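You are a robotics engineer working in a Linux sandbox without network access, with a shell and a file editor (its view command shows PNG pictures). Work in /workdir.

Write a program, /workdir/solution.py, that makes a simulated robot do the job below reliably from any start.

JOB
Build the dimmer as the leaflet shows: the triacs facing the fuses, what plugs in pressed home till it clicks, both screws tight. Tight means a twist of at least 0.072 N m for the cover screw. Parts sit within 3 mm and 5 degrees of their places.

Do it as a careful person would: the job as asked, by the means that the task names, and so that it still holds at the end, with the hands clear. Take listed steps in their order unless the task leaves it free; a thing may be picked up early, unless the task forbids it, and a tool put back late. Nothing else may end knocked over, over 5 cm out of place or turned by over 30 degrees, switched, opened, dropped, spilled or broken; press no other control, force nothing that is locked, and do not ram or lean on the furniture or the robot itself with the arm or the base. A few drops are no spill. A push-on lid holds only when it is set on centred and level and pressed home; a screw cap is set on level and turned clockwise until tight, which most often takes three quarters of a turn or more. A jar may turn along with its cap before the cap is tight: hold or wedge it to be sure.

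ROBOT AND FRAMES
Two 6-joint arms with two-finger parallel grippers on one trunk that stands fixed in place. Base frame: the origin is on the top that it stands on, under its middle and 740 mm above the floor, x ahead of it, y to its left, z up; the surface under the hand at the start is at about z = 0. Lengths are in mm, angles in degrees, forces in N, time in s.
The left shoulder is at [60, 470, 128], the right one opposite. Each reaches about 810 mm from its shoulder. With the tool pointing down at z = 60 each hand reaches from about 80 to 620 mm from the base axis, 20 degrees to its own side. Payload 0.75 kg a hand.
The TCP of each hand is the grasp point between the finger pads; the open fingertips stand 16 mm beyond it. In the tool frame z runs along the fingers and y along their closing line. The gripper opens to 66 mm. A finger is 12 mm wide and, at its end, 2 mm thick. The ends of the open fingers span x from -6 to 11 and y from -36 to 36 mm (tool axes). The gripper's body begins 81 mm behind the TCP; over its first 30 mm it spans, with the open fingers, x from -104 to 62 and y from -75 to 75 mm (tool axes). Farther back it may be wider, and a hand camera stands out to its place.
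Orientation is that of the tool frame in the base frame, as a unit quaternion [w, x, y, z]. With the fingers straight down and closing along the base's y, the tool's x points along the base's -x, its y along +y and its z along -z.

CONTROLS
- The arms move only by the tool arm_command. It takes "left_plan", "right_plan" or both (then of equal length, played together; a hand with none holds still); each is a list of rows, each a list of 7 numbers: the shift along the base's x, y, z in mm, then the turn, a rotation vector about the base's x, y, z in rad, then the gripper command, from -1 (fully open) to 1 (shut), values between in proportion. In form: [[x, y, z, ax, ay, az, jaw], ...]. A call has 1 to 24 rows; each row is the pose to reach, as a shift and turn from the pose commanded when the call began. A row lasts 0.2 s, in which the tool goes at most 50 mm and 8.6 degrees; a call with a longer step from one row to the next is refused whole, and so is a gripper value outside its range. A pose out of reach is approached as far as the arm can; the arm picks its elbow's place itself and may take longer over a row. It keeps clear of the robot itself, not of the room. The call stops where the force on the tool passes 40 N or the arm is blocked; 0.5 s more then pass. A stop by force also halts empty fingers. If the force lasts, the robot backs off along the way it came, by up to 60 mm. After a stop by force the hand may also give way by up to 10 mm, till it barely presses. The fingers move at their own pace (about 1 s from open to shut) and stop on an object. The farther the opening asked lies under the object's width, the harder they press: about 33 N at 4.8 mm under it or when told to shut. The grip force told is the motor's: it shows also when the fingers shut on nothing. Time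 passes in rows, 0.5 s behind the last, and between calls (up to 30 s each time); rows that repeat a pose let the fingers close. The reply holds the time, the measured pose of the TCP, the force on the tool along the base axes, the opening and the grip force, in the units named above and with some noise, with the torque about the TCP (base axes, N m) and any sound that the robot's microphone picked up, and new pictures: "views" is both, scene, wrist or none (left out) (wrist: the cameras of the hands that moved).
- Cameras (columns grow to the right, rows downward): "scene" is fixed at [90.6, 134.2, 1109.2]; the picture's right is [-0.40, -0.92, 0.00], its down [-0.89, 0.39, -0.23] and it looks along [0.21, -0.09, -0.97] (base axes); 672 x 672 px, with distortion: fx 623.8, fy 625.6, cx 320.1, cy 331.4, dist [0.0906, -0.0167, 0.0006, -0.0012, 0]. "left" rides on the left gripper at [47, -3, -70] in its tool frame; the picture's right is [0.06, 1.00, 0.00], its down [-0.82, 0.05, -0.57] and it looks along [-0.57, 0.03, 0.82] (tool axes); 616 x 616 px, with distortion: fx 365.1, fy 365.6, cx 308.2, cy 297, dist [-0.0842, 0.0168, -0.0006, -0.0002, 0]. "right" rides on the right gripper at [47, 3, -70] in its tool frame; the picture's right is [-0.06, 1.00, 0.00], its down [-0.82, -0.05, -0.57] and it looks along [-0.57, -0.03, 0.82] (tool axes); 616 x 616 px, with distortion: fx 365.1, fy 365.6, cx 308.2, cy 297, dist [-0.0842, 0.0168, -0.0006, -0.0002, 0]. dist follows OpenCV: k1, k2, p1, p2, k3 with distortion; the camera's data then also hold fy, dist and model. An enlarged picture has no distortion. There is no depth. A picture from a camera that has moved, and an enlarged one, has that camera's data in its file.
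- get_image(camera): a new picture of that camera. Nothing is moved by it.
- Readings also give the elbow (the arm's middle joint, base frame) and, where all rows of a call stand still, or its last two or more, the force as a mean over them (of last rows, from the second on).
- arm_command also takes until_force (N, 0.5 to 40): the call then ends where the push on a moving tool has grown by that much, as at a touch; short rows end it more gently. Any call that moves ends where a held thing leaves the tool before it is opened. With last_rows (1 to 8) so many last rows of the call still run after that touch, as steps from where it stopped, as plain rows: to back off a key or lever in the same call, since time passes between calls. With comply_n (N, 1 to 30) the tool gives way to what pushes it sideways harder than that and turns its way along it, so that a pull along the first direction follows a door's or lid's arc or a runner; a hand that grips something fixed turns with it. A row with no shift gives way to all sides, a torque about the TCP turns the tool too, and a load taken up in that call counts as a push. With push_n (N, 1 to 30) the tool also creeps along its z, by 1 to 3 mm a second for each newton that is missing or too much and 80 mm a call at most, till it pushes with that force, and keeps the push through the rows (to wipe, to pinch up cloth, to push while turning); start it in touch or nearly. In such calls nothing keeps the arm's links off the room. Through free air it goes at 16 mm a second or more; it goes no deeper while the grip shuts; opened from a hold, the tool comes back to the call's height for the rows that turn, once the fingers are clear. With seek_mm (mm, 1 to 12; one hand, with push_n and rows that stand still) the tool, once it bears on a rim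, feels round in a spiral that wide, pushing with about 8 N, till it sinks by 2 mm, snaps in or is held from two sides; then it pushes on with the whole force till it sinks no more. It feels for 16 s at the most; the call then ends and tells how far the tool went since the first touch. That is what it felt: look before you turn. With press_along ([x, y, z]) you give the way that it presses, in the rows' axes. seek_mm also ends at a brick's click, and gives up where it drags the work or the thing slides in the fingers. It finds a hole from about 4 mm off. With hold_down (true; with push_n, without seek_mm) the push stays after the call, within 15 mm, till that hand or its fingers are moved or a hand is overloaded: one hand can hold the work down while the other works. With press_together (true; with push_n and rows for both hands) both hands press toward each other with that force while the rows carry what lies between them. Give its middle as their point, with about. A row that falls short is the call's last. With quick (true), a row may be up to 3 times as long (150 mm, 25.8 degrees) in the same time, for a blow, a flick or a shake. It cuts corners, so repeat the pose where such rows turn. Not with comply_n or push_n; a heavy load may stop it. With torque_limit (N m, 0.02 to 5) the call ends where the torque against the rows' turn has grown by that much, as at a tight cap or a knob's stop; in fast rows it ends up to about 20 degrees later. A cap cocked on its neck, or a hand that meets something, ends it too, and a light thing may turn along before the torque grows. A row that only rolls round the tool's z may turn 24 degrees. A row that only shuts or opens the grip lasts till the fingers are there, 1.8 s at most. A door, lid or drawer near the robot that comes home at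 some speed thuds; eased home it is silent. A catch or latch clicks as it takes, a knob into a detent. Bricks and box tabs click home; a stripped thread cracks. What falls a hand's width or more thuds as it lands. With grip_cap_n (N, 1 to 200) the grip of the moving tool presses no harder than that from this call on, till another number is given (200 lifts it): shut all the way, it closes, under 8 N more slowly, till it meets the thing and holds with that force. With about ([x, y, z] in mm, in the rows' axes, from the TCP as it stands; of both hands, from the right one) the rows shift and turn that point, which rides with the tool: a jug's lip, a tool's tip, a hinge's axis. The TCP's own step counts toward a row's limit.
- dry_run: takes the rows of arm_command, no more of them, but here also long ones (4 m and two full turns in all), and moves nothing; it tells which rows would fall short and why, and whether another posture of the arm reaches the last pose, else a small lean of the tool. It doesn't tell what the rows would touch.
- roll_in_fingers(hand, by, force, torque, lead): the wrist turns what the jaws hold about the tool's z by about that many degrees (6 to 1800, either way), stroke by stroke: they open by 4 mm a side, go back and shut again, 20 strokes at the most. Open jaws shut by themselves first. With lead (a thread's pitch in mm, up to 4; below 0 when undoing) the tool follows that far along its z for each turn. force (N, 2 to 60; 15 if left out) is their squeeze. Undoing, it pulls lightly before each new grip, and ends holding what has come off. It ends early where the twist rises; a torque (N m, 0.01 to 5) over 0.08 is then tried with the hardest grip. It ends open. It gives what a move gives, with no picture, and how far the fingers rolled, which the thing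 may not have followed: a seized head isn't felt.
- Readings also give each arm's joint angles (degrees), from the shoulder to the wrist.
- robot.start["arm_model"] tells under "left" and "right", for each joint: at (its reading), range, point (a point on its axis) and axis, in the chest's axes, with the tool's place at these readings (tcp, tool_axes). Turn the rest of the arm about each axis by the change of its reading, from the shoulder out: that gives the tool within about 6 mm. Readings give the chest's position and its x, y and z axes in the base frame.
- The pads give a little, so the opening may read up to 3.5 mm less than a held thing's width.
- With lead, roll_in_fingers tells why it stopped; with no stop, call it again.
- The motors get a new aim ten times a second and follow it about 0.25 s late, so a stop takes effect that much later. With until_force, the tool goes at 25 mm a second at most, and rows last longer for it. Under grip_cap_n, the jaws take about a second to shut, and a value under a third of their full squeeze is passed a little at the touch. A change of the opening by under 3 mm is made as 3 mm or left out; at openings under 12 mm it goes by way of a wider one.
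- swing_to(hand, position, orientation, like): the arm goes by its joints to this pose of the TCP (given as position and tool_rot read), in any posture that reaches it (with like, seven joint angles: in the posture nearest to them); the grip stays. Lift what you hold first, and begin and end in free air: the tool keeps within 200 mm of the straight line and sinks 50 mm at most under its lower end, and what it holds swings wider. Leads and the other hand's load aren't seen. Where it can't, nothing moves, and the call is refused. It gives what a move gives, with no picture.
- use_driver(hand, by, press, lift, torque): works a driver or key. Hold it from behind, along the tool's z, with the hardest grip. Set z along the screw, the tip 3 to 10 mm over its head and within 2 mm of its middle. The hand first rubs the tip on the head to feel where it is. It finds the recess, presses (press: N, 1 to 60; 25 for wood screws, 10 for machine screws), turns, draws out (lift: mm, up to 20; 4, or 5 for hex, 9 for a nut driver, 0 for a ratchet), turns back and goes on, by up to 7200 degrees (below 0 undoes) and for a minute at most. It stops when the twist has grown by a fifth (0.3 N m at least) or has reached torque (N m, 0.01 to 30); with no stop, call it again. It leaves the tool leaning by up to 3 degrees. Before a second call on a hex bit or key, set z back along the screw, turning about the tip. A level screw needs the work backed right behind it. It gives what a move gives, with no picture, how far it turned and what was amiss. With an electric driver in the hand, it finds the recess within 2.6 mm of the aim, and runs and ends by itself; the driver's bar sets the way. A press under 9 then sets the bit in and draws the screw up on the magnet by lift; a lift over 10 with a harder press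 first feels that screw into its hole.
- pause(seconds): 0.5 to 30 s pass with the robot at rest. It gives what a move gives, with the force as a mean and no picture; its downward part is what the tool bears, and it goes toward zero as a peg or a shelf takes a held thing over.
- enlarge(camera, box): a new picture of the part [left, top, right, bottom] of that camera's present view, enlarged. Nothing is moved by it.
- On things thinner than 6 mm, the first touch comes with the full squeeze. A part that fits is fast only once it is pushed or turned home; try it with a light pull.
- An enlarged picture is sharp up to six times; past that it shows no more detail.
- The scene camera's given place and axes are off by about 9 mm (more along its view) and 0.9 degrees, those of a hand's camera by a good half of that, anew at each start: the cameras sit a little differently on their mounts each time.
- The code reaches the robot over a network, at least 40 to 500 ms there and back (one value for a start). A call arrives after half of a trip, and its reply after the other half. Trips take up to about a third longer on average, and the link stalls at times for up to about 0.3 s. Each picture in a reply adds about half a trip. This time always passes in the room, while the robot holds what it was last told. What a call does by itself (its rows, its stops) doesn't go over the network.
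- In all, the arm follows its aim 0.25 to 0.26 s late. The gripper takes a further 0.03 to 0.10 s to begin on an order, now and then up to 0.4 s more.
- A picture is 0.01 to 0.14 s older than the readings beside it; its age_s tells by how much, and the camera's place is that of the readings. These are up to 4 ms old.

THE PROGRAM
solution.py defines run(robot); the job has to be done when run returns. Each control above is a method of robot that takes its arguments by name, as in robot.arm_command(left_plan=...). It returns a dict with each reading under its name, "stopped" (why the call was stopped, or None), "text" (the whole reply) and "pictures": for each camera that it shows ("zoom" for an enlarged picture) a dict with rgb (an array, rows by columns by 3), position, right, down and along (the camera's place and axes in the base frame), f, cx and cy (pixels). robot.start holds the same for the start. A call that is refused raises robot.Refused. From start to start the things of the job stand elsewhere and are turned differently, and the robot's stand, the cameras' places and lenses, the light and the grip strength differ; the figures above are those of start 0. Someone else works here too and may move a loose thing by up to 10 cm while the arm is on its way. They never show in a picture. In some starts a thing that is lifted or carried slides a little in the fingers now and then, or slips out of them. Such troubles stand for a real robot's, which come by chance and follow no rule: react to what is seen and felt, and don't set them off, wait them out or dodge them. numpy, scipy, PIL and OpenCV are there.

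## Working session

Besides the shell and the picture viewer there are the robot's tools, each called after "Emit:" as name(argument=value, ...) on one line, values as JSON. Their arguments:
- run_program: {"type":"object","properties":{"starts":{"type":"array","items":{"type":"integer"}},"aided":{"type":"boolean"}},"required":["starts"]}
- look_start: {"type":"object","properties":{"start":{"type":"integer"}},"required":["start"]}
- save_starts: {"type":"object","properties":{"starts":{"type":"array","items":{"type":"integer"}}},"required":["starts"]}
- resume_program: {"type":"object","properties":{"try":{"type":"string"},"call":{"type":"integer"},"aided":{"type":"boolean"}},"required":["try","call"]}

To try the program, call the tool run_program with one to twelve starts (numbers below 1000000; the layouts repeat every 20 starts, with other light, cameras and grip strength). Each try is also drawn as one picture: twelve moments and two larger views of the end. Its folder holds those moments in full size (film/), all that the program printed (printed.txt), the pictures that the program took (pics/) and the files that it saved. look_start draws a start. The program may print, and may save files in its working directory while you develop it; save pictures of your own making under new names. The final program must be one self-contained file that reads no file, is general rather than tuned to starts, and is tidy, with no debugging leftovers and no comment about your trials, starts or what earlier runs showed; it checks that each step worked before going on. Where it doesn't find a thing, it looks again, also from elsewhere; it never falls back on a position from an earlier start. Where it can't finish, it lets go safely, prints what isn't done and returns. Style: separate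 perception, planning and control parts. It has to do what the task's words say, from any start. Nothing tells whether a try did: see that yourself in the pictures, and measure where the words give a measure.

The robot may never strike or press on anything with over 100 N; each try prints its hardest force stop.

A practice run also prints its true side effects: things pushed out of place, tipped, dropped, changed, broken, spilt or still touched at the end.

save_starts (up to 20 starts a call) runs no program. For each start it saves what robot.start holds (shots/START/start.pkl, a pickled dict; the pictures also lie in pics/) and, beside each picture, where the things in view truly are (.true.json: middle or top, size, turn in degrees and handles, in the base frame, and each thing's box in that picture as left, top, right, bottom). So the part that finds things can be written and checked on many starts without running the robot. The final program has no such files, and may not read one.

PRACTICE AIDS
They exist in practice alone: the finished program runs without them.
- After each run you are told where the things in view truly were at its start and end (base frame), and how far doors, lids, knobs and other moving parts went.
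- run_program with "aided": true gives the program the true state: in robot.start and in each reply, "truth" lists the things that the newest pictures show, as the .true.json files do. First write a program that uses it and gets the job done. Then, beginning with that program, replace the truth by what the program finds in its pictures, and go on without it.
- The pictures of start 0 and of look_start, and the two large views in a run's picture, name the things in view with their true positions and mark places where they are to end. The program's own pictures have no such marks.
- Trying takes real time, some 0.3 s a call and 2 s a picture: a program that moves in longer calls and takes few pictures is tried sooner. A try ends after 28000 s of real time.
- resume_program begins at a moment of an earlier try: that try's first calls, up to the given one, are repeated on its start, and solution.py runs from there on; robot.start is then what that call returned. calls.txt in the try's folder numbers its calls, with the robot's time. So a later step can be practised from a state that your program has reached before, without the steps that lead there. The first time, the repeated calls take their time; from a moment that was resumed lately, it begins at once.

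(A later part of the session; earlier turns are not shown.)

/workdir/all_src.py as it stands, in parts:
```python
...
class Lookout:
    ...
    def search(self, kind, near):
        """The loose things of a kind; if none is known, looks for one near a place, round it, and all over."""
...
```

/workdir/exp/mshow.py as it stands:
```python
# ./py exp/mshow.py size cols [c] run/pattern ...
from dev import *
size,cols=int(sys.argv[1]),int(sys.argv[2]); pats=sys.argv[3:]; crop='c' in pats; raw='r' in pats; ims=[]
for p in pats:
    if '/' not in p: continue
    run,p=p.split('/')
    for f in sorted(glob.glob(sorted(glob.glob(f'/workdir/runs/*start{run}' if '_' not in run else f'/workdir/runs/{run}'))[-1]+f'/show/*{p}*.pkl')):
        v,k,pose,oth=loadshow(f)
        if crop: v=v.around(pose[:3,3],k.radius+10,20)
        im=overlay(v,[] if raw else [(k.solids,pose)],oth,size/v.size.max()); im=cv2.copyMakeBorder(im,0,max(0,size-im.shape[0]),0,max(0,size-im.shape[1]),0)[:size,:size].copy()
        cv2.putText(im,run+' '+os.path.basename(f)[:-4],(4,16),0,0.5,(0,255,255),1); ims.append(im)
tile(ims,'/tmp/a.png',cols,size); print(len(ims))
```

View /tmp/a.png

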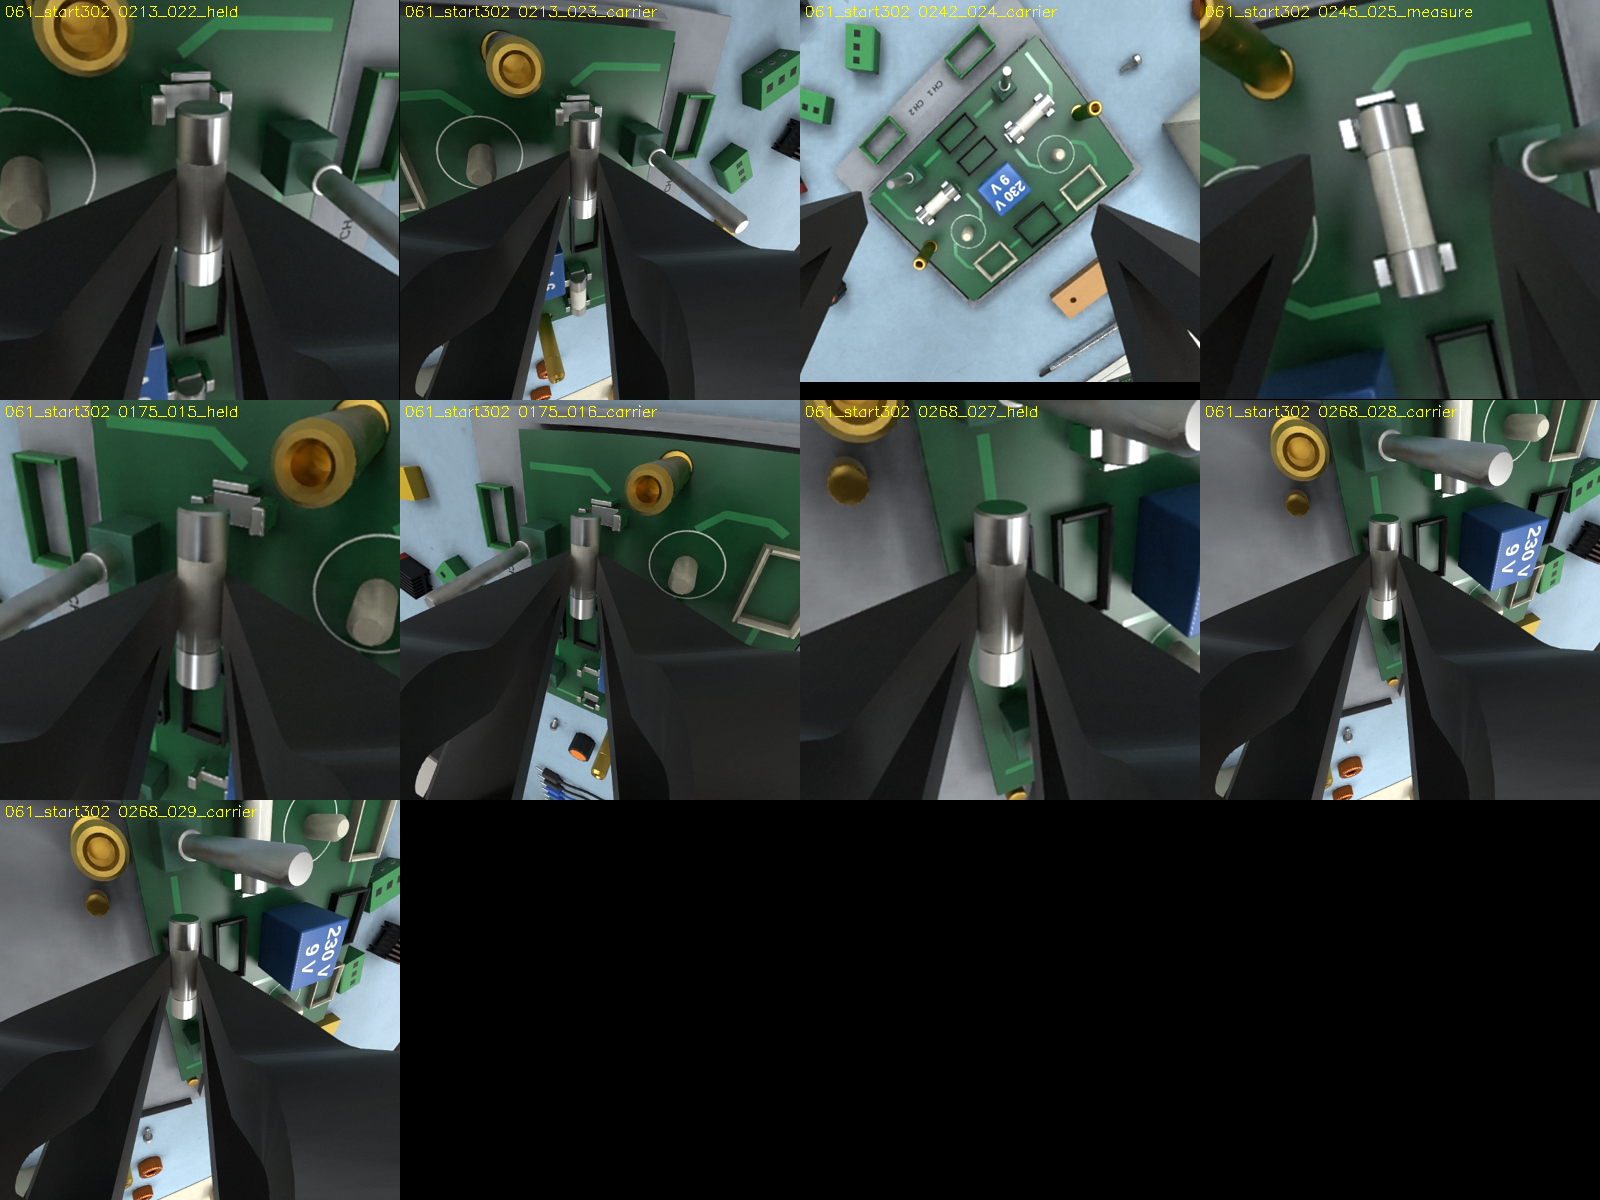

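```bash
cd /workdir && for r in runs/061_*; do echo "== $r snaps $(grep -c 'heard: .*snap' $r/log.txt) other: $(grep 'heard' $r/log.txt | grep -v 'heard: snap$' | sed -E 's/ +/ /g' | cut -c1-60 | tr '\n' ';')"; done; ./lg 061_start301 | sed -n '/STEP 2 /,/STEP 3 /p'
```

```text
== runs/061_start300 snaps 11 other: 
== runs/061_start301 snaps 11 other: 
== runs/061_start302 snaps 1 other: 
== runs/061_start303 snaps 11 other: 
== runs/061_start304 snaps 11 other: 
== runs/061_start306 snaps 11 other: 
== runs/061_start310 snaps 11 other: 
== runs/061_start313 snaps 11 other: 
== runs/061_start315 snaps 11 other: 
== runs/061_start317 snaps 11 other: 
== runs/061_start318 snaps 11 other: 
== runs/061_start319 snaps 11 other: 
[135|384] STEP 2 fit the fuse real 369 cpu 37
[135|384] MOVE left fuse [240.36 504.8 10.82] cost 26 lean 10 18 True
[138|394] measure fuse 0.76 94 0.83 [0.1 -0. 0.26] [-0.11 -1.85 -0.41]
[143|408] at grasp [0.87 -0.32 -0.32 0.05 0.11 -0.18] [-0.9 -0.1 6.7]
[144|410] gripped 8.6 9.6 31.3
[147|418] held fuse 0.59 79 [0.25 -0.18 0.11 -0.01 -0.32 -0.06] 8.6
[147|418] carrier board 0.58 519 [0.52 0.2 0.55 0.23 0.28 0.25]
[150|427] lowered -0.8 [0.3 1.07 2.26] [0.5 -0.5 7.8]
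[151|429] pressed 12 [-0.67 -0.31 -2.1] [1.39 -2.27 9.15]
[152|431] pressed 20 [-0.86 -0.1 -2.6] [4.96 -2.86 18.33]
[153|433] pressed 26 [-0.84 -0.11 -2.59] [-1.1 0.36 23.77]
[160|453] lowered 7.0 [-0.66 0.25 6.53] [-2.7 1.7 0.7]
[161|455] lowered -0.8 [-0.04 0.26 4.62] [-3.7 2.2 15.2]
[162|457] pressed 16 [-0.31 -0.09 -0.11] [-0.49 0.14 17.61]
[163|460] pressed 24 [-0.83 0.01 -0.12] [-2.1 1.45 22.82]
[164|462] pressed 30 [-0.83 0.01 -0.22] [-0.63 -0.1 29.32]
[165|464] pressed 36 [-0.83 0.01 -0.22] [-0.47 -0.19 34.19]
[167|469] TROUBLE 2 fit the fuse the fuse does not click 
[174|482] carrier board 0.75 678 [-0.45 -0.75 0.42 0.08 0.06 -0.39]
[174|482] MOVE left fuse holder [217.11 503.26 0.01] cost 54 lean 10 10 [254.28 511.13 0.01]
[176|490] measure fuse holder 0.75 146 0.96 [-0. 0.01 0.48] [0.84 0.81 1.24]
[179|498] at grasp [0.6 -0.31 -0.13 0.18 -0.05 -0.12] [0.8 0.2 3.2]
[180|500] gripped 29.0 30 31.0
[183|509] MOVE left fuse [231.84 510.93 10.8] cost 33 lean 0 15 True
[186|516] measure fuse 0.75 95 0.74 [-0.09 -0. 1.31] [-6.47 -0.75 -0.45]
[186|516] MOVE left fuse [225.37 510.18 10.8] cost 42 lean 0 15 True
[188|521] measure fuse 0.71 91 0.75 [-0.05 -0. -0.26] [0.15 -0.32 -0.31]
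[190|527] at grasp [0.03 0.98 -0.27 0.11 -0.25 0.36] [1.1 -1.8 6.]
[191|528] gripped 8.6 9.6 31.1
[195|541] held fuse 0.58 80 [-0.85 -0.27 0.01 0.02 2.28 0.45] 8.6
[195|541] carrier board 0.67 595 [0.38 0.73 0.41 0.04 0.31 0.18]
[200|556] lowered -0.8 [2.08 -0.04 8.45] [-1.6 2.6 31.]
[203|562] held fuse 0.6 79 [-0.68 -0.2 0.3 -0.04 4.16 -0.84] 8.6
[203|562] carrier board 0.61 546 [0.07 -0.77 0.23 0.14 0.09 0.27]
[207|574] lowered -0.8 [1.11 -0.22 8.12] [-0.5 1. 28.9]
[210|579] held fuse 0.52 69 [-1.23 0.14 0.06 0.08 4.19 0.22] 8.6
[210|579] carrier board 0.6 538 [0.3 0.25 0.39 0.1 0.21 0.1]
[215|594] lowered -0.8 [0.11 -0.92 8.08] [-2.2 2.9 26.9]
[218|600] held fuse 0.47 63 [-0.77 -0.05 0.12 -0.05 3.55 -0.45] 8.6
[218|600] carrier board 0.54 489 [-0.14 0.06 0.41 0.25 0.05 -0.03]
[222|611] lowered -0.8 [0.35 -0.84 6.24] [-1. 1. 22.3]
[223|614] pressed 12 [-0.39 0.1 -0.4] [3.08 -2.21 19.51]
[224|616] pressed 20 [-0.56 0.1 -0.89] [4.76 -2.56 27.12]
[225|618] pressed 26 [-0.65 0.1 -1.08] [0.8 -0.95 30.83]
[228|624] held fuse 0.41 53 [1.06 0.02 0.16 -0.07 -2.52 -0.1] 8.9
[228|624] carrier board 0.53 447 [0.21 -0.04 0.2 0.08 0.08 -0.08]
[233|638] lowered -0.8 [1.4 0.39 4.7] [-0.8 1. 16.9]
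[234|641] pressed 12 [0.03 0. -0.09] [3.52 -1.58 16.59]
[235|643] pressed 20 [-0.06 -0. -0.08] [3.44 -1.42 22.47]
[236|645] pressed 26 [-0.16 0. -0.28] [2.04 -0.97 27.]
[239|651] held fuse 0.42 59 [0.53 0.27 -0.13 0.14 -2.05 0.87] 8.9
[239|651] carrier board 0.55 494 [-0.09 0. 0.43 0.28 0.04 0.1]
[244|665] lowered -0.8 [0.79 0.85 4.78] [-0.9 3.5 15.5]
[245|667] pressed 12 [0.32 0.1 -0.49] [1.77 0.73 16.88]
[246|670] pressed 20 [0.42 0.2 -0.49] [0.45 1.03 22.91]
[247|672] pressed 26 [0.32 0.1 -0.59] [0.49 0.84 26.46]
[250|677] held fuse 0.34 48 [0.37 0.19 -0.11 0.14 -2.67 0.87] 8.9
[250|677] TROUBLE 2 fit the fuse the fuse is not in the hand as it should be 
[255|693] lowered 15.0 [-0.25 -0.37 13.85] [0.2 -0.1 2.2]
[256|695] lowered 7.0 [0.66 0.31 7.18] [0.1 -0.4 2.7]
[257|697] lowered -0.8 [2.02 0.61 1.11] [-0.2 -0.2 12.6]
[263|712] carrier board 0.76 687 [0.77 -0.33 0.84 0.08 -0.18 -0.14]
[263|712] MOVE left fuse [348.15 259.71 25.61] cost 37 lean 40 40 [140. 120. 5.]
[266|730] measure fuse 0.36 42 0.12 [0.01 0. -0.45] [-1.08 -4.96 0.18]
[266|730] TROUBLE 2 fit the fuse the fuse is not where it was 
[273|746] carrier board 0.77 695 [-0.47 -0.59 0.78 0.01 -0.06 -0.06]
[273|746] MOVE left fuse [225.51 509.86 10.8] cost 35 lean 0 15 True
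[276|756] measure fuse 0.73 91 0.78 [0.08 0. -0.08] [0.91 1.03 -0.65]
[279|765] at grasp [0.45 0.13 -0.51 0.09 -0.08 -0.04] [0.8 1. 3.9]
[280|766] gripped 8.6 9.6 30.7
[284|780] held fuse 0.5 71 [0.17 -0.2 0.18 -0. 0.03 -0.43] 8.6
[284|780] carrier board 0.76 432 [-0.29 -0.02 0.31 0.07 0.13 -0.01]
[286|785] lowered -0.8 [1.1 -0.56 -0.03] [0.4 -0.9 4.1]
[287|788] pressed 12 [0.03 0.3 -0.79] [3.42 -1.52 13.76]
[288|790] arm_command heard: snap
[288|790] pressed 20 [-0.06 0.39 -0.98] [2.18 -0.57 23.18]
[291|797] CHECKPOINT 291
[291|797] STEP 3 fit the fuse real 712 cpu 58
```

```bash
cd /workdir && cat src/i_planning.py; grep -n -i "fuse" src/c_models.py
```

```text
# ======================================================================================
# Planning, part 1: room for the hand
# ======================================================================================

WIDEST = 66.0
PARKED = np.array([0.0, -15.0, 92.0, 0.0, 103.0, 0.0])


class Trouble(Exception):
    """A step did not go as planned; it may be tried again."""


class Probe:
    """Points on the hand and its load, in the tool's frame; those far from the fingertips want more room."""

    FINGER = np.vstack([solid.skin(spacing) for solid, spacing in zip(finger_shape(0)[2:], (2.5, 6))])
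    BODY = np.vstack([solid.skin(9) for solid in hand_shape()])

    def __init__(self, opening, load=None):
        finger = self.FINGER + (0, opening / 2, 0)
        points = np.vstack([finger, finger * (1, -1, 1), self.BODY])
        far = 16 - points[:, 2]
        if load is not None:
            points = np.vstack([points, apply(load.local, load.kind.skin)])
            far = np.r_[far, np.zeros(len(load.kind.skin))]
        self.points, self.grades, self.lifts = points, np.searchsorted((25, 60), far), 0.5 + 0.05 * far
        self.marks = points[np.r_[points.argmin(0), points.argmax(0)]]

    def lowest(self, tool):
        return (self.points @ tool[2, :3]).min() + tool[2, 3]


class Terrain:
    """The height of everything that one arm has to keep off, grown sideways by a series of margins."""

    MARGINS = (1, 2, 4, 7, 11)

    def __init__(self, world, arm, *left_out):
        outlines = [apply(thing.pose, solid.points) for thing in world.things for solid in thing.kind.solids
                    if solid.solid and thing not in left_out]
        outlines += [solid.points for solid in arm.fixtures()]
        heights = np.zeros(GRID_SIZE, np.float32)
        for points in sorted(outlines, key=lambda points: points[:, 2].max()):
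            corners = cv2.convexHull(np.int32((points[:, 1::-1] - GRID_CORNER[::-1] - 0.5) * 16))
            cv2.fillConvexPoly(heights, corners, float(points[:, 2].max()), shift=4)
        heights = np.maximum(heights, world.strange_heights())
        self.layers = np.array([cv2.dilate(heights, cv2.getStructuringElement(cv2.MORPH_ELLIPSE, (2 * r + 1,) * 2))
                                for r in self.MARGINS])

    def under(self, points, grades):
        cells = np.clip(points[:, :2] - GRID_CORNER, 0, GRID_SIZE - 1).astype(int)
        return self.layers[grades, cells[:, 0], cells[:, 1]]

    def clearance(self, probe, tool, extra=0):
        """How far the hand could sink at a pose; `extra` (0 to 2) asks for wider margins."""
        points = apply(tool, probe.points)
        return (points[:, 2] - probe.lifts - self.under(points, probe.grades + extra)).min()


def raised(arm, tool, rise):
    """Joint angles that lift the tool from a pose, as straight up as the arm's reach lets them."""
    outward = unit((tool[:3, 3] - SHOULDERS[arm.side]) * (1, 1, 0))
    for share in (0.0, -0.15, 0.15, -0.3, 0.3, -0.5, 0.5, -0.8, 0.8):
        higher = arm.reach(moved(tool, rise * (UP + share * outward)))
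        if higher is not None:
            return higher
    return None


def tucked(arm, joints):
    """The same posture with the hand at a middle distance from the shoulder, where it can swing freely."""
    tool = forward(arm.side, joints)
    outward = (tool[:3, 3] - SHOULDERS[arm.side]) * (1, 1, 0)
    for radius in (280, 330, 380, 430, 480):
        nearer = arm.reach(moved(tool, unit(outward) * radius - outward))
        if nearer is not None:
            return nearer
    return joints


def stations(arm, probe, joints):
    """Postures by which the hand may leave or reach one: ever higher over it, and drawn in to swing freely."""
    tool, over = forward(arm.side, joints), [joints]
    for rise in np.subtract((30, 55, 80, 105, 130, 160, 200), probe.lowest(tool)):
        if rise > 0:
            higher = raised(arm, tool, rise)
            over.append(over[-1] - (0, 4, 0, 0, 0, 0) if higher is None else higher)
    return [*over, *(tucked(arm, each) for each in over), *(over[-1] + (swing, 0, 0, 0, 0, 0) for swing in (-9, 9)),
            np.r_[joints[0], PARKED[1:5], joints[5]]]


def cheapest_path(costs, goal, passable):
    """The nodes after the first on the cheapest way to a goal; asks if a leg is passable only when that matters."""
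    costs, passable = costs.copy(), functools.cache(passable)
    while True:
        distances, onward = dijkstra(costs, indices=goal, return_predecessors=True)
        if distances[0] == math.inf:
            return None
        path = [0]
        while path[-1] != goal:
            path.append(onward[path[-1]])
        blocked = next((leg for leg in zip(path, path[1:]) if not passable(*leg)), None)
        if blocked is None:
            return path[1:]
        costs[blocked] = costs[blocked[::-1]] = math.inf


def route(arm, terrain, probe, start, goal):
    """Waypoints in joint space; the farther the hand is aside from both ends of its way, the more room it keeps."""
    ends = [forward(arm.side, joints) for joints in (start, goal)]
    marks = np.array([apply(end, probe.marks) for end in ends])
    least = [min(terrain.clearance(probe, end), 0.0) - 0.5 for end in ends]
    first = stations(arm, probe, start)
    nodes = np.array(first + stations(arm, probe, goal))

    def free(joints, bands):
        tool = forward(arm.side, joints)
        aside = np.linalg.norm((apply(tool, probe.marks) - marks)[..., :2], axis=2).max(1)
        extra = np.searchsorted(bands, aside.min())
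        return (terrain.clearance(probe, tool, extra) > (least[aside.argmin()], 10, 18)[extra]
                and (extra < 2 or arm.clear_of_post(joints)))

    def passable(bands, i, j):
        legs = np.linspace(nodes[i], nodes[j], 2 + int(np.abs(nodes[j] - nodes[i]).max() / 1.5))
        return all(free(joints, bands) for joints in (*legs[::-4], *legs))

    far = np.array([norm((forward(arm.side, joints)[:3, 3] - SHOULDERS[arm.side])[:2]) > 530 for joints in nodes])
    steps = nodes[:, None] - nodes
    wide_swings = (far | far[:, None]) & (np.abs(steps[..., 0]) > 30)
    costs = 12 + np.linalg.norm(steps * (1, 1, 1, 0.6, 0.6, 0.4), axis=2) + 150 * wide_swings
    for bands in ((7, 25), (25, 60)):
        path = cheapest_path(costs, len(first), functools.partial(passable, bands))
        if path:
            return list(nodes[path])
    raise Trouble("no free way")


def posture(side, point, out, aside, roll):
    """An orientation of the tool over a point: leaning outward and aside, and rolled about its fingers."""
    return rot_z(heading(point - SHOULDERS[side])) @ rot_x(aside) @ rot_y(-out) @ rot_z(roll) @ rot_y(180)


def viewpoints(arm, terrain, point, distance):
    """Joint angles at which the hand camera sees a point from a distance, each with its line of sight."""
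    probe, found = Probe(WIDEST), []
    for angles in itertools.product((-15, 0, 15, 30, 45, 60), (-25, 0, 25), range(-150, 151, 30)):
        turn = posture(arm.side, point, *angles)
        camera = turn @ arm.calibration.mount @ arm.calibration.told
        sight = camera[:3, :3] @ unit((0, -0.25, 1))
        tool = moved(turn, point - distance * sight - camera[:3, 3])
        joints = arm.reach(tool)
        if joints is not None and terrain.clearance(probe, tool, 2) > 20:
            found.append((joints, sight))
    return found


# ======================================================================================
# Planning, part 2: grasps, and the moves that bring a thing to its seat
# ======================================================================================

PINCH = np.array([3.6, 0.0, 11.0])
TIP_CORNERS = np.array([[-1.4, 0.0, 16.0], [8.6, 0.0, 16.0]])
LEANS = (0, -10, 10, -20, 20, -30, 30, -35, 35, -40, 40, -45, 45, -50, 50, -55)

Move = collections.namedtuple("Move", "cost arm hold opening target final rough", defaults=(False,))


def lean_of(tool):
    return angle_between(tool[:3, 2], -UP)


def grasps(kind, pose, steepest, aside, rough):
    """Tool poses that pinch a resting thing across a level span, each with that span and a cost.

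    Rough ones close from any side, so the thing may shift and turn between the fingers.
    """
    corners, pinch = apply(pose, kind.corners), apply(pose, kind.pinch)
    around = [rot_z(angle)[:3, 0] for angle in range(0, 360, 15)]
    if rough:
        closings = [(way, 2.0 * math.ceil(np.abs((corners - pinch) @ way).max()), 2 * np.ptp(corners @ way))
                    for way in around]
    elif kind.turns:
        closings = [(s * pose[:3, k], span, 8 * k) for k, span in enumerate(kind.spans) for s in SIDES
                    if span and abs(pose[2, k]) < 0.2]
    elif abs(pose[2, 2]) > 0.9:
        closings = [(way, kind.spans[0], 0) for way in around]
    else:
        closings = [(s * np.cross(pose[:3, 2], UP), kind.spans[0], 0) for s in SIDES]
    floor = corners[:, 2].min()
    for (closing, span, cost), lean in itertools.product(closings, LEANS):
        if abs(lean) <= steepest:
            turn = rot_z(heading(closing) - 90) @ rot_y(180 - lean)
            tool = moved(turn, pinch + aside * np.cross(closing, UP) - apply(turn, PINCH))
            yield moved(tool, max(0.0, floor + 1.2 - apply(tool, TIP_CORNERS)[:, 2].min()) * UP), span, cost


class Planner:
    """Chooses the next move for one thing: onto its seat if it can be, else to a better rest on the table.

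    A bold planner goes as near to the robot's own body as the robot lets it, and asks it a limited number of times.
    """

    def __init__(self, world, arms, thing, bold=False):
        self.world, self.arms, self.thing, self.kind, self.bold = world, arms, thing, thing.kind, bold
        self.terrain = functools.cache(lambda arm, *left_out: Terrain(world, arm, *left_out))
        self.probe, self.known, self.questions = functools.cache(Probe), {}, 150 * bold

    def permitted(self, arm, joints):
        self.questions -= 1
        return self.questions >= 0 and arm.rehearse(joints)

    def strain(self, arm, tool, opening, *left_out):
        """What it costs to have the open hand at a pose: nothing with room all round, infinite if it can't be."""
        key = (arm, opening, left_out, (tool.round(2) + 0.0).tobytes())
            self.known[key] = math.inf
            joints, terrain, probe = arm.reach(tool), self.terrain(arm, *left_out), self.probe(opening)
            if (joints is not None and terrain.clearance(probe, tool) > 0
                    and arm.reach(moved(tool, 45 * UP)) is not None and terrain.clearance(probe, tool, 2) > -100
                    and arm.clear_of_post(joints) and not arm.is_barred(tool)
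                    and ((far := arm.far_from_body(joints, probe)) or self.permitted(arm, joints))):
                cramped = sum(terrain.clearance(probe, tool, extra) < 0 for extra in (1, 2)) + 2 * (not far)
                margins = np.minimum(joints - arm.offsets - LOWEST, HIGHEST - joints + arm.offsets)
                self.known[key] = 7 * cramped + np.maximum((5, 5, 27, 10, 14, 8) - margins, 0).sum()

    def holds(self, arm, pose, steepest, *left_out, asides=(0,), rough=False):
        """The ways to pick the thing up at a pose: cost, the thing's pose in the hand, and the opening before."""
        if self.thing.carrier is arm and not left_out:
            return [(0.0, self.thing.local, arm.opening + 14)]
        found = []
        for aside in asides:
            for tool, span, cost in grasps(self.kind, pose, steepest, aside, rough):
                strain, opening = min((self.strain(arm, tool, span + spare, *left_out) + toll, span + spare)
                                      for spare, toll in ((14, 0), (7, 9)))
                if (strain < math.inf
                        and self.terrain(arm, *left_out or [self.thing]).clearance(self.probe(span), tool) > 0):
                    cost += sum(30 for other in self.world.tried if all(np.less(gap(other, tool), (15, 25))))
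                    found.append((strain + cost + 0.12 * lean_of(tool) + 2 * abs(aside), inverse(tool) @ pose, opening))
        return found

    def pairings(self, arm, holds, target, steepest, final):
        """The moves that carry the thing to a target pose, or to one that looks the same."""
        targets = target @ np.array(self.kind.symmetries)
        slant = 0.4 if final and self.kind is FUSE else 0.07
        for cost, hold, opening in holds:
            tools = targets @ inverse(hold)
            upright = (np.abs(tools[:, 2, 1]) < slant) & (-tools[:, 2, 2] > math.cos(math.radians(steepest)))
            for alike, tool in zip(targets[upright], tools[upright]):
                strain = self.strain(arm, tool, self.kind.span(hold) + 6, self.thing)
                if strain < math.inf:
                    yield Move(cost + strain + (0.3 if final else 0.1) * lean_of(tool),
                               arm, hold, opening, alike, final)

    def onto_seat(self, pose, seat, goal, *left_out):
        """The cheapest move onto a seat. A screw is held so that the camera looks along it, and can aim it well."""
        arm = self.arms[0]
        holds = self.holds(arm, pose, 55 if self.kind is SCREW else seat.steepest, *left_out)
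        if self.kind is SCREW:
            eye = arm.calibration.told[:3, 3] - PINCH
            holds = [(cost + askew, hold, opening) for cost, hold, opening in holds
                     if (askew := angle_between(hold[:3, 2], eye)) < (19 if self.bold else 9)]
        return min(self.pairings(arm, holds, goal, seat.steepest, True), key=lambda move: move.cost, default=None)

    def spots(self, arm):
        """Free places on the table within an arm's reach, the best for the left arm first."""
        heights = self.terrain(arm, self.thing).layers[0]
        room = cv2.distanceTransform(np.uint8(heights < 0.5), cv2.DIST_L2, 3)[::20, ::20].ravel()
        places = np.indices(heights[::20, ::20].shape).reshape(2, -1).T * 20 + GRID_CORNER
        own, left = (np.linalg.norm(places - SHOULDERS[side][:2], axis=1) for side in (arm.side, "left"))
        near = np.linalg.norm(places - self.thing.pose[:2, 3], axis=1)
        costs = 0.3 * np.maximum(75 - room, 0) + 0.08 * np.maximum(np.abs(left - 370) - 70, 0) + 0.02 * near
        usable = (room > min(self.kind.radius + 8, 66)) & (own < 650) & (near > 15)
        return sorted(zip(costs[usable], map(tuple, places[usable])))

    def promising(self, pose, seat, goal):
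        """Whether the left arm could go on from a rest: onto the seat, or by tipping the thing a quarter turn."""
        if self.onto_seat(pose, seat, goal, self.thing):
            return True
        return tilt(self.kind, pose, goal) > 85 and any(
            inverse(hold)[2, 2] < -0.6 or (pose[2, 2] < -0.9 and abs(inverse(hold)[2, 2]) < 0.8)
            for _, hold, _ in self.holds(self.arms[0], pose, 55, self.thing))

    def onto_table(self, arm, rests, seat, goal, rough=False):
        """The cheapest of the first few moves that leave the thing at a promising rest."""
        steepest, found = 55 if self.kind.radius < 50 else 36, []
        for share in (0.0, 0.27, 0.45):
            aside = share * min(self.kind.radius, 14 if rough else 22)
            holds = self.holds(arm, self.thing.pose, steepest, asides={-aside, aside}, rough=rough)
            if holds:
                break
        wary = Planner(self.world, self.arms, self.thing) if self.bold else self
        terrain, effort = self.terrain(arm, self.thing), 0
        for cost, spot in self.spots(arm) if holds else ():
            for rest, yaw in itertools.product(rests, range(0, 360, 20)):
                target = shift(*spot) @ rot_z(yaw) @ rest
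                if terrain.under(apply(target, self.kind.skin), 3).max() < 0.5:
                    move = min(wary.pairings(arm, holds, target, steepest, False),
                               key=lambda move: move.cost, default=None)
                    effort += 3 if move else 1
                    if move and wary.promising(target, seat, goal):
                        found.append(move._replace(cost=move.cost + cost, rough=rough))
            if len(found) > 12 or effort > 1500:
                break
        return min(found, key=lambda move: move.cost, default=None)

    def next_move(self, seat, goal):
        move, now = self.onto_seat(self.thing.pose, seat, goal), tilt(self.kind, self.thing.pose, goal)
        tilts = {rest.tobytes(): round(tilt(self.kind, rest, goal) / 45) for rest in self.kind.rests}
        for level, arm in itertools.product(sorted(set(tilts.values())), self.arms):
            if move is None and now / 45 - 2.5 < level < now / 45 + 0.5:
                rests = [rest for rest in self.kind.rests if tilts[rest.tobytes()] == level]
                move = self.onto_table(arm, rests, seat, goal)
        return move

    def rough_move(self, seat, goal):
        """A move that gets a small thing out of a tight spot by whatever grip there is room for."""
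        rest = self.kind.resting(frame(self.thing.pose[:3, :3], 0))
        moves = (self.onto_table(arm, [rest], seat, goal, True) for arm in self.arms if self.kind not in LARGE)
        return next(filter(None, moves), None)

    def drag(self, holder, seat, goal):
        """A move that draws the holder, with the thing on it, a short way to where the thing can be taken."""
        arm, helper = self.arms[0], Planner(self.world, self.arms, holder, self.bold)
        holds = sorted(helper.holds(arm, holder.pose, 30, asides=(-22, 22)), key=lambda hold: hold[0])
        outward = heading(holder.pose[:3, 3] - SHOULDERS[arm.side])
        for rough, length, turn in itertools.product((False, True), (38, 28, 18), (0, -20, 20, -40, 40, -60, 60)):
            way = length * rot_z(outward + turn)[:3, 0]
            swept = np.vstack([apply(moved(holder.pose, share * way), holder.kind.skin) for share in (0.5, 1.0)])
            there = moved(self.thing.pose, way)
            if (self.terrain(arm, self.thing, holder).under(swept, 1).max() < 0.5
                    and (self.holds(arm, there, 30, self.thing, holder, rough=True) if rough
                         else self.onto_seat(there, seat, goal, self.thing, holder))):
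                for cost, hold, opening in holds:
                    tools = [moved(holder.pose, share * way) @ inverse(hold) for share in (0.5, 1.0)]
                    if all(self.strain(arm, tool, opening, self.thing, holder) < math.inf for tool in tools):
                        return Move(cost, arm, hold, opening, moved(holder.pose, way), False)
        return None

    def poke(self):
        """A pose of the shut fingertips on the thing's top, aslant to any ribs on it."""
        pose, arm = self.thing.pose, self.arms[0]
        top = np.r_[pose[:2, 3], apply(pose, self.kind.corners)[:, 2].max()]
        turns = [rot_z(heading(self.thing.carrier.pose[:3, 0]) + yaw) @ rot_x(aside) @ rot_y(180 - lean)
                 for yaw in (45, 135, 225, 315) for lean in (0, -8, 8, -16, 16) for aside in (0, -8, 8)]
        tools = [moved(turn, top - apply(turn, TIP_CORNERS.mean(0))) for turn in turns]
        return min(tools,
                   key=lambda tool: min(self.strain(arm, moved(tool, -2 * UP), 0.0, self.thing), 500) + lean_of(tool))

    def swivel(self):
        """A pose of the tool at which the held screwdriver would lie along the fingers with its tip on free table."""
        arm, found = self.arms[0], []
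        terrain, probe = self.terrain(arm, self.thing), self.probe(arm.opening)
        slant = rot_y(180 + math.copysign(60, self.thing.local[0, 2]))
        length = norm(apply(self.thing.local, DRIVER_TIP) - PINCH)
        for _, spot in self.spots(arm):
            for yaw in range(0, 360, 20):
                end = shift(*spot, 0.7) @ rot_z(yaw) @ slant @ shift(*-PINCH - length * UP)
                start = moved(end, (*spot, 1) - apply(end @ self.thing.local, DRIVER_TIP))
                joints = [arm.reach(tool) for tool in (start, end, moved(start, 40 * UP))]
                if (all(each is not None and arm.clear_of_post(each) and arm.far_from_body(each, probe)
                        for each in joints)
                        and min(terrain.clearance(probe, tool, 2) for tool in (start, end)) > 10
                        and terrain.under(apply(end, PINCH + np.outer(np.arange(0, length, 5), UP)), 4).max() < 1):
                    found.append((sum(abs(each[3]) + abs(each[4] - 70) for each in joints), end))
            if len(found) > 60:
                break
        return min(found, key=lambda pair: pair[0], default=(0, None))[1], length

    def driver_grasp(self, pose):
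        """The hold on the screwdriver at a pose that is most nearly along it, from behind."""
        arm = self.arms[0]
        holds = [(cost + 150 * hold[2, 2], hold, opening)
                 for cost, hold, opening in self.holds(arm, pose, 55, self.thing) if hold[2, 2] < -0.2]
        if not holds:
            raise Trouble("no way to take the screwdriver")
        cost, hold, opening = min(holds, key=lambda entry: entry[0])
        return Move(cost, arm, hold, opening, pose, False)


def tilt(kind, pose, goal):
    """By how many degrees a thing has to be tipped to stand as it does at its goal."""
    return min(angle_between(pose[2, :3], (goal @ alike)[2, :3]) for alike in kind.symmetries)


140:HOLDER = Kind("fuse holder", holder_shape(), [(CARD, (0, 0, 5), 46)], turns=2, pinch=(0, 0, 3), spans=(None, 30))
142:FUSE = Kind("fuse", [rod(4.8, -10, 10, CERAMIC),
214:            *(Seat(FUSE, BOARD, shift(s * 47, -22, top + 9) @ rot_y(90), 7, 24, True, 1.0) for s in SIDES),
```

```bash
cd /workdir && cat > exp/t_fstat.py <<'EOF'
import re,glob,sys
for r in sorted(glob.glob('/workdir/runs/0[56]*_start*')):
    if r.split('/')[-1]<'050': continue
    try: L=open(r+'/log.txt').read().splitlines()
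    except: continue
    step=None; out=[]
    for l in L:
        m=re.search(r'STEP (\d+)',l)
        if m:
            if out: print(r.split('/')[-1],step,' '.join(out))
            out=[]; step=int(m.group(1)); final=False
        if step in (2,3):
            l=re.sub(r' +',' ',l).replace('[ ','[').replace(' ]',']')
            if 'MOVE' in l: final='True' in l
            if not final: continue
            if m:=re.search(r'lowered -0.8 \[(.*?)\]',l): out.append('L[%s]'%m.group(1))
            if m:=re.search(r'pressed (\d+) \[(.*?)\]',l): out.append('p%s:%s'%(m.group(1),m.group(2).split()[2]))
            if 'snap' in l: out.append('SNAP')
            if 'TROUBLE' in l: out.append('TR:'+l[-22:])
    if out: print(r.split('/')[-1],step,' '.join(out))
EOF
python3 exp/t_fstat.py | cut -c1-260; sed -n 95,150p src/c_models.py; sed -n 195,230p src/c_models.py
```

```text
050_start101 2 L[-0.46 0.13 -0.18] p12:-1.01 SNAP p20:-1.1
050_start101 3 L[-1.01 -1.19 2.64] L[0.68 0.15 3.02] L[0.34 0.22 -0.83] SNAP p12:-0.16
050_start102 2 L[-1.33 0.73 -1.18] p12:-0.3 SNAP p20:-0.41
050_start102 3 L[0.38 0.79 -0.45] p12:-0.38 SNAP p20:-0.67
050_start103 2 L[0.24 0.11 -0.54] SNAP p12:-0.09
050_start103 3 L[-0.03 0.21 -0.61] SNAP p12:-0.19
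050_start104 2 L[0.6 0.01 0.38] p12:-1.7 p20:-1.7 SNAP p26:-2.61
050_start104 3 L[-0.35 0.4 -0.59] p12:-0.28 SNAP p20:-0.28
050_start105 2 L[-0.4 0.99 -0.49] p12:-0.15 SNAP p20:-0.35
050_start105 3 L[-0.05 0.64 -0.89] p12:-0.16 SNAP p20:-0.34
050_start106 2 L[-0.35 -0.07 -0.12] p12:-0.57 SNAP p20:-0.67
050_start106 3 L[0.24 0.4 -0.24] p12:-0.41 SNAP p20:-0.45
050_start107 2 L[0.46 -0.13 0.32] p12:-0.01 SNAP p20:-0.09
050_start107 3 L[-0.11 -0.15 -0.28] p12:-0.2 SNAP p20:-0.22
050_start108 2 L[0.25 -0.05 0.09] SNAP p12:-0.38
050_start108 3 L[-0.67 0.28 -0.63] SNAP p12:0.01
050_start109 2 L[0.52 -0.32 0.44] p12:-0.51 SNAP p20:-0.54
050_start109 3 L[-1.21 0.8 -0.07] SNAP p12:-0.17
050_start110 2 L[-0.21 0.1 1.02] L[-0.6 1.19 -0.86] p12:-0.2 SNAP p20:-0.3
050_start110 3 L[0.61 -0.13 0.] p12:-1.01 SNAP p20:-1.11
052_start111 2 L[0.29 0.01 0.15] SNAP p12:-1.21
052_start111 3 L[0.16 0.32 -1.23] SNAP p12:0.01
052_start112 2 L[-0.16 0.52 0.15] SNAP p12:-0.53
052_start114 2 L[-0.28 0.29 -0.33] p12:-0.71 SNAP p20:-0.85
052_start114 3 L[0.44 0.47 0.41] SNAP p12:-0.85
052_start115 2 L[0.43 -0.66 1.03] p12:-1.52 SNAP p20:-1.56
052_start115 3 L[-1.28 0.67 2.23] p12:-0.71 p20:-1.88 p26:-1.98 L[-0.74 0.53 -0.31] SNAP p12:-1.04
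052_start116 2 L[0.01 -0.15 0.24] p12:-1.09 SNAP p20:-1.19
052_start117 2 L[0.11 0.18 1.02] p12:-1.49 p20:-1.6 SNAP p26:-1.61
052_start117 3 L[0.13 0.13 0.21] p12:-1.1 SNAP p20:-1.21
052_start119 2 L[0.19 0.59 1.25] p12:-0.46 SNAP p20:-0.6
052_start119 3 L[0.2 -0.05 0.96] SNAP p12:-0.28
052_start122 2 L[-0.12 0.39 -0.35] p12:-0.44 SNAP p20:-0.66
052_start122 3 L[-0.14 0.13 -0.2] p12:-1.52 SNAP p20:-1.62
054_start120 2 L[0.21 0.17 -0.02] p12:-0.86 SNAP p20:-1.05
054_start120 3 L[0.21 0.82 2.89] p12:-2.75 p20:-2.84 p26:-2.94 L[0.26 0.27 -0.5] p12:-0.55 SNAP p20:-0.65
054_start124 2 L[0.02 -0.01 -0.68] p12:-0.2 SNAP p20:-1.2
054_start124 3 L[-0.05 -0.02 0.07] p12:-1.39 SNAP p20:-1.36
054_start131 2 L[0.31 0.64 -0.19] SNAP p12:-0.7
054_start131 3 L[0.04 -0.05 0.36] SNAP p12:-1.88
054_start133 2 L[0.31 0.41 -0.42] p12:0.01 SNAP p20:-0.02
054_start133 3 L[0.63 0.84 3.92] p12:-1.09 p20:-1.2 p26:-1.9 L[1.1 -0.34 0.73] p12:-1.07 SNAP p20:-1.17
054_start134 2 L[-0.12 0.15 0.08] SNAP p12:-0.25
054_start134 3 L[0.28 -0.48 -0.28] SNAP p12:-0.34
054_start136 2 L[0.08 0.14 -0.44] SNAP p12:-0.32
054_start136 3 L[0.49 -0.71 2.89] p12:-2.79 p20:-2.89 p26:-2.99 L[0.27 0.1 0.97] p12:-1.01 p20:-1. p26:-1.2 L[0.51 -0.09 4.01] p16:-0.19 p24:-0.3 p30:-0.4 p36:-0.51 TR:he fuse does not click L[0.96 -0.53 1.29] p12:-1.62 SNAP p20:-1.8
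054_start137 2 L[-0.14 0.07 0.16] p12:-0.63 SNAP p20:-0.73
054_start137 3 L[-0.15 0.11 0.46] p12:-0.25 SNAP p20:-0.37
054_start138 2 L[0.63 0.6 -0.24] SNAP p12:-0.35
054_start138 3 L[-0.6 0.35 -0.36] SNAP p12:-0.18
054_start142 2 L[0.45 0.01 0.26] p12:-1.29 p20:-1.47 SNAP p26:-1.97
054_start142 3 TR:se is not where it was L[0.74 -0.74 2.2] p12:-1.6 SNAP p20:-1.82
058_start141 2 L[-0.75 0.34 -0.69] p12:-0.18 SNAP p20:-0.18
058_start141 3 L[-0.22 1.27 -0.75] SNAP p12:-0.38
058_start144 2 L[0.44 0.46 -0.39] SNAP p12:-0.07
058_start144 3 L[-0.26 0.02 -0.6] p12:-0.37 SNAP p20:-0.47
058_start145 2 L[-0.48 0.58 -0.64] p12:-0.3 SNAP p20:-0.4
058_start145 3 L[-0.65 0.34 -1.08] SNAP p12:-0.28
058_start146 2 L[-0.31 0.44 -0.17] p12:-2.48 p20:-2.98 p26:-3.09 L[1.14 -0.12 3.9] p16:-0.14 p24:-0.26 p30:-0.34 p36:-0.44 TR:he fuse does not click TR:se is not where it was L[-0.68 0.07 -0.44] SNAP p12:-0.16
058_start146 3 TR:se is not where it was
058_start147 2 L[-0.09 0.72 -0.24] p12:-0.2 SNAP p20:-0.19
058_start147 3 L[0.15 -0.46 0.13] p12:-0.17 SNAP p20:-0.64
058_start148 2 L[0.26 -0.35 0.15] SNAP p12:-0.39
058_start148 3 L[-0.18 -0.15 -0.42] p12:-0.48 SNAP p20:-0.48
058_start149 2 L[-0.36 0.98 1.55] p12:-1.48 p20:-2.08 p26:-2.24 L[0.44 0.44 3.21] p16:-0.1 p24:-0.2 p30:-0.3 p36:-0.4 TR:he fuse does not click L[-0.44 -0.08 -0.43] p12:-0.34 SNAP p20:-0.44
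058_start149 3 L[-0.09 0.49 -0.27] p12:-0.12 SNAP p20:-0.27
058_start151 2 L[0.81 0.1 -0.26] p12:-0.58 SNAP p20:-0.59
058_start151 3 L[-0.23 -0.52 0.35] p12:-1.32 SNAP p20:-1.25
058_start155 2 L[-0.2 0.92 -0.03] p12:-1.27 SNAP p20:-1.32
058_start155 3 L[-0.06 0.17 0.18] p12:-1.45 SNAP p20:-1.49
058_start159 2 L[0.04 0.19 1.01] p12:-0.43 SNAP p20:-0.56
058_start159 3 L[0.45 0.25 1.57] p12:-0.71 SNAP p20:-0.97
061_start300 2 L[-0.35 -0.2 0.13] SNAP p12:-0.78
061_start300 3 L[-0.22 -0.21 -0.09] p12:-0.87 SNAP p20:-0.93
061_start301 2 L[0.3 1.07 2.26] p12:-2.1 p20:-2.6 p26:-2.59 L[-0.04 0.26 4.62] p16:-0.11 p24:-0.12 p30:-0.22 p36:-0.22 TR:e fuse does not click  L[2.08 -0.04 8.45] L[1.11 -0.22 8.12] L[0.11 -0.92 8.08] L[0.35 -0.84 6.24] p12:-0.4 p20:-0.89 p26:-1.08 L[1.4 0.39
061_start301 3 L[0.07 0.21 -0.25] SNAP p12:-0.07
061_start302 2 TR:gers to be pressed in  L[-0.43 0.17 -0.63] L[0.75 0.29 3.62] p12:-0.53 p20:-0.52 p26:-0.73 L[0.24 1.05 3.81] p12:-0.82 p20:-0.94 p26:-1.34 L[0.64 0.54 2.27] p12:-1.34 SNAP p20:-1.47
061_start302 3 L[-0.15 1.4 3.52] p12:-0.95 p20:-2.53 p26:-3.14 L[1.52 1.84 3.] p16:-0.15 p24:-0.17 p30:-0.27 p36:-0.37 TR:e fuse does not click  TR:d is not where it was  L[0.06 -0.99 -0.06] TR:d is not where it was  L[-0.2 1.23 0.54] TR:d is not where it was 
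061_start303 2 L[-0.33 0.34 -0.96] p12:-0.29 SNAP p20:-0.4
061_start303 3 L[0.35 0.15 -0.09] p12:-0.49 SNAP p20:-0.49
061_start304 2 L[0.3 0.56 0.15] p12:-1.41 SNAP p20:-1.51
061_start304 3 L[0.26 -0. -0.54] p12:-0.81 SNAP p20:-0.8
061_start306 2 L[-0.16 0.53 -0.37] p12:-0.2 SNAP p20:-0.3
061_start306 3 L[0.76 0.39 -0.25] p12:-0.24 SNAP p20:-0.34
061_start310 2 L[-0.19 0.37 0.32] p12:-0.7 SNAP p20:-0.8
061_start310 3 L[0.56 -0.19 -0.15] SNAP p12:-0.51
061_start313 2 L[-0.11 -0.07 0.29] SNAP p12:-0.94
061_start313 3 L[-0.81 0.92 -0.02] p12:-0.05 SNAP p20:-0.18
061_start315 2 L[-0.56 0.47 -0.28] SNAP p12:-0.15
061_start315 3 L[0.2 0.21 -0.53] p12:-1.12 SNAP p20:-1.22
061_start317 2 L[0.12 0.34 0.53] p12:-0.21 SNAP p20:-0.21
061_start317 3 L[-0.86 -0.06 -0.42] SNAP p12:-0.22
061_start318 2 L[-0.09 0.25 -0.23] p12:-0.21 SNAP p20:-0.19
061_start318 3 L[-0.14 0.5 0.12] p12:-0.27 SNAP p20:-0.27
061_start319 2 L[-0.01 0.3 3.23] p12:-3.23 p20:-3.33 SNAP p26:-3.42
061_start319 3 L[0.65 -0.19 0.62] p12:-0.15 SNAP p20:-0.38
    foot = -height / 2
    return slab([(foot, length - 2 * CHAMFER, width - 2 * CHAMFER), (foot + CHAMFER, length, width),
                 (-foot if top is None else top, length, width)], colour)


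def triac_shape():
    fins = [box(1.5, 12, -9, 17, BLACK, x, 3) for x in np.linspace(-12.25, 12.25, 7)]
    stubs = [box(1.5, 4, -9, 17, BLACK, s * x, -7) for s in SIDES for x in (8.2, 12.25)]
    return [plug(26, 18, 34, RED, -9), box(26, 2.4, -9, 17, BLACK, 0, -4), *fins, *stubs]


def terminal_shape():
    windows = [box(4.8, 0.2, 0.0, 4.8, BLACK, x, s * 7, solid=False) for x in (-9, 0, 9) for s in SIDES]
    screws = [rod(2.3, 10.4, 10.7, STEEL, x, solid=False, shiny=True) for x in (-9, 0, 9)]
    return [plug(30, 14, 21, GREEN), *windows, *screws]


def holder_shape():
    posts = [box(3, 6, 1, 9.3, CARD, s * 22 + e * 7.5, y) for s in SIDES for e in SIDES for y in (-11.8, 11.8)]
    return [box(74, 30, 0, 5.8, CARD), *posts]


def block_shape():
    return [box(70, 30, 0, 10, CARD), *(rod(2.6, 9.98, 10.02, BLACK, s * 20, solid=False) for s in SIDES)]


def screw_shape():
    return [lathe([(0, 4.5), (3.1, 4.5), (4, 3.676)], STEEL, shiny=True),
            lathe([(-12, 1.7), (-10.8, 2.44), (0, 2.44)], STEEL, shiny=True),
            rod(3.676, 3.98, 4.02, STEEL, solid=False), rod(2.896, 4.0, 4.04, STEEL, solid=False, shiny=True)]


def driver_shape():
    return [lathe([(-102, 0.8), (-99, 2.7), (-84, 2.9)], BLACK), rod(3, -84, 3, STEEL, shiny=True),
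            squarish([(2, 5.6), (5.6, 10.8), (9.5, 12.5), (27, 12)], YELLOW),
            squarish([(27, 12), (44, 15.15), (54, 15.65), (86.5, 16)], RUBBER),
            squarish([(86.5, 16), (92, 15.75), (96.5, 14.6), (100, 11.3), (102, 6)], YELLOW)]


FACES = ((0, 1, 0), (0, -1, 0), (0, 0, 1), (1, 0, 0), (-1, 0, 0), (0, 0, -1))
HALF_TURNS = (rot_x(180), rot_y(180), rot_z(180))

BASE = Kind("base", base_shape(), [(GREY, (0, -14, PLATE_TOP), 175)])
BOARD = Kind("board", board_shape(), [(BLUE, (0, 3, 22), 32)], pinch=(0, 3, 15), spans=(30, 26.5))
COVER = Kind("cover", cover_shape(), [(BLACK, (0, 0, 76), 38)], pinch=(0, 0, 72), spans=(None, 12))
HOLDER = Kind("fuse holder", holder_shape(), [(CARD, (0, 0, 5), 46)], turns=2, pinch=(0, 0, 3), spans=(None, 30))
BLOCK = Kind("screw block", block_shape(), [(CARD, (0, 0, 9), 48)], turns=2)
FUSE = Kind("fuse", [rod(4.8, -10, 10, CERAMIC),
                     *(rod(5, *sorted((s * 10, s * 19)), STEEL, shiny=True) for s in SIDES)],
            [(WHITE, (0, 0, 0), 16)], [(1, 0, 0)], 0, True, spans=(9.6, 9.6))
CHOKE = Kind("choke", [lathe([(s * z, r) for z, r in ((3.6, 12.7), (5.1, 12.3), (6.15, 11.2), (6.5, 9.8))
                              for s in SIDES], COPPER),
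                       rod(5.5, -6.52, 6.52, (55, 48, 45), fit=False, solid=False, shiny=True)],
             [(COPPER, (0, 0, 0), 23)], [(0, 0, 1), (1, 0, 0)], 0, True, spans=(25.4, 25.4))
CAPACITOR = Kind("capacitor", [plug(26, 11, 20, YELLOW)],
                 [(YELLOW, (0, 0, 0), 24)], [FACES[k] for k in (0, 2, 3, 5)], 2, twins=HALF_TURNS[:1],
class Seat:
    """Where a kind of thing belongs on its carrier.

    entry: how far above that it first meets its guides; proud: how far above it a thing within its guides may stop;
    steepest: how far the hand may lean to fit it; clicks: whether it has to be pressed home;
    thing: what is in it; regrips: how often that was taken afresh; height: how far a screw has still to go down.
    """

    def __init__(self, kind, carrier, pose, entry, steepest, clicks=False, proud=2.7):
        self.kind, self.carrier, self.pose = kind, carrier, pose
        self.entry, self.steepest, self.clicks, self.proud = entry, steepest, clicks, proud
        self.forces = (12, 20, 26) if clicks else (8, 12) if kind is SCREW else ()
        self.thing, self.regrips, self.height = None, 0, STANDING


def leaflet():
    """The seats in the leaflet's order."""
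    top = BOARD_THICKNESS
    return [Seat(BOARD, BASE, shift(z=BOARD_BOTTOM), 43, 36),
            *(Seat(FUSE, BOARD, shift(s * 47, -22, top + 9) @ rot_y(90), 7, 24, True, 1.0) for s in SIDES),
            *(Seat(CHOKE, BOARD, shift(s * 47, 12, top + 6.5), 16, 31) for s in SIDES),
            *(Seat(CAPACITOR, BOARD, shift(0, y, top + 10), 4, 16, True) for y in (-28, -50)),
            Seat(RELAY, BOARD, shift(0, 46, top + 14), 5, 16, True),
            *(Seat(TRIAC, BOARD, shift(s * 47, 46, top + 17), 5.3, 16, True) for s in SIDES),
            *(Seat(TERMINAL, BASE, shift(s * 47, -86.9, PLATE_TOP + 10.5), 6, 16, True) for s in SIDES),
            Seat(COVER, BASE, shift(z=PLATE_TOP), 19, 21),
            *(Seat(SCREW, COVER, shift(s * 80, 0, COVER_HEIGHT + 6), 6, 46, proud=0.25) for s in SIDES),
            *(Seat(KNOB, COVER, shift(s * 47, -50, COVER_HEIGHT + 12), 12, 16, True) for s in SIDES)]
```

```bash
cd /workdir && ./lg 061_start301 | sed -n '/STEP 3 /,/STEP 4 /p'; ./py exp/mshow.py 400 4 c r 061_start301/14[7-9] 061_start301/174 061_start301/195 061_start301/263 061_start301/266 061_start301/273 061_start301/284 061_start301/29[0-9]  061_start301/30[0-9]
```

```text
[291|797] STEP 3 fit the fuse real 712 cpu 58
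[291|797] MOVE left fuse [316.73 372.34 5.] cost 7 lean 0 23 True
[294|807] measure fuse 0.62 77 0.86 [0.07 0.1 7.71] [0.54 0.8 -1.06]
[297|815] at grasp [0.51 1.06 -0.1 -0.01 -0.15 0.25] [0.3 -0.3 2.5]
[298|817] gripped 8.6 9.6 30.6
[302|830] held fuse 0.63 89 [0.15 -0.17 0.08 0. 0.04 0.03] 8.6
[302|830] carrier board 0.59 500 [0.26 0.59 0.04 -0.12 0.18 -0.21]
[307|844] lowered -0.8 [0.07 0.21 -0.25] [-1.1 1.1 4.6]
[308|847] arm_command heard: snap
[308|847] pressed 12 [0.13 -0.01 -0.07] [-2.34 2.7 17.3]
[311|853] CHECKPOINT 311
[311|853] STEP 4 fit the choke real 749 cpu 59
16
```

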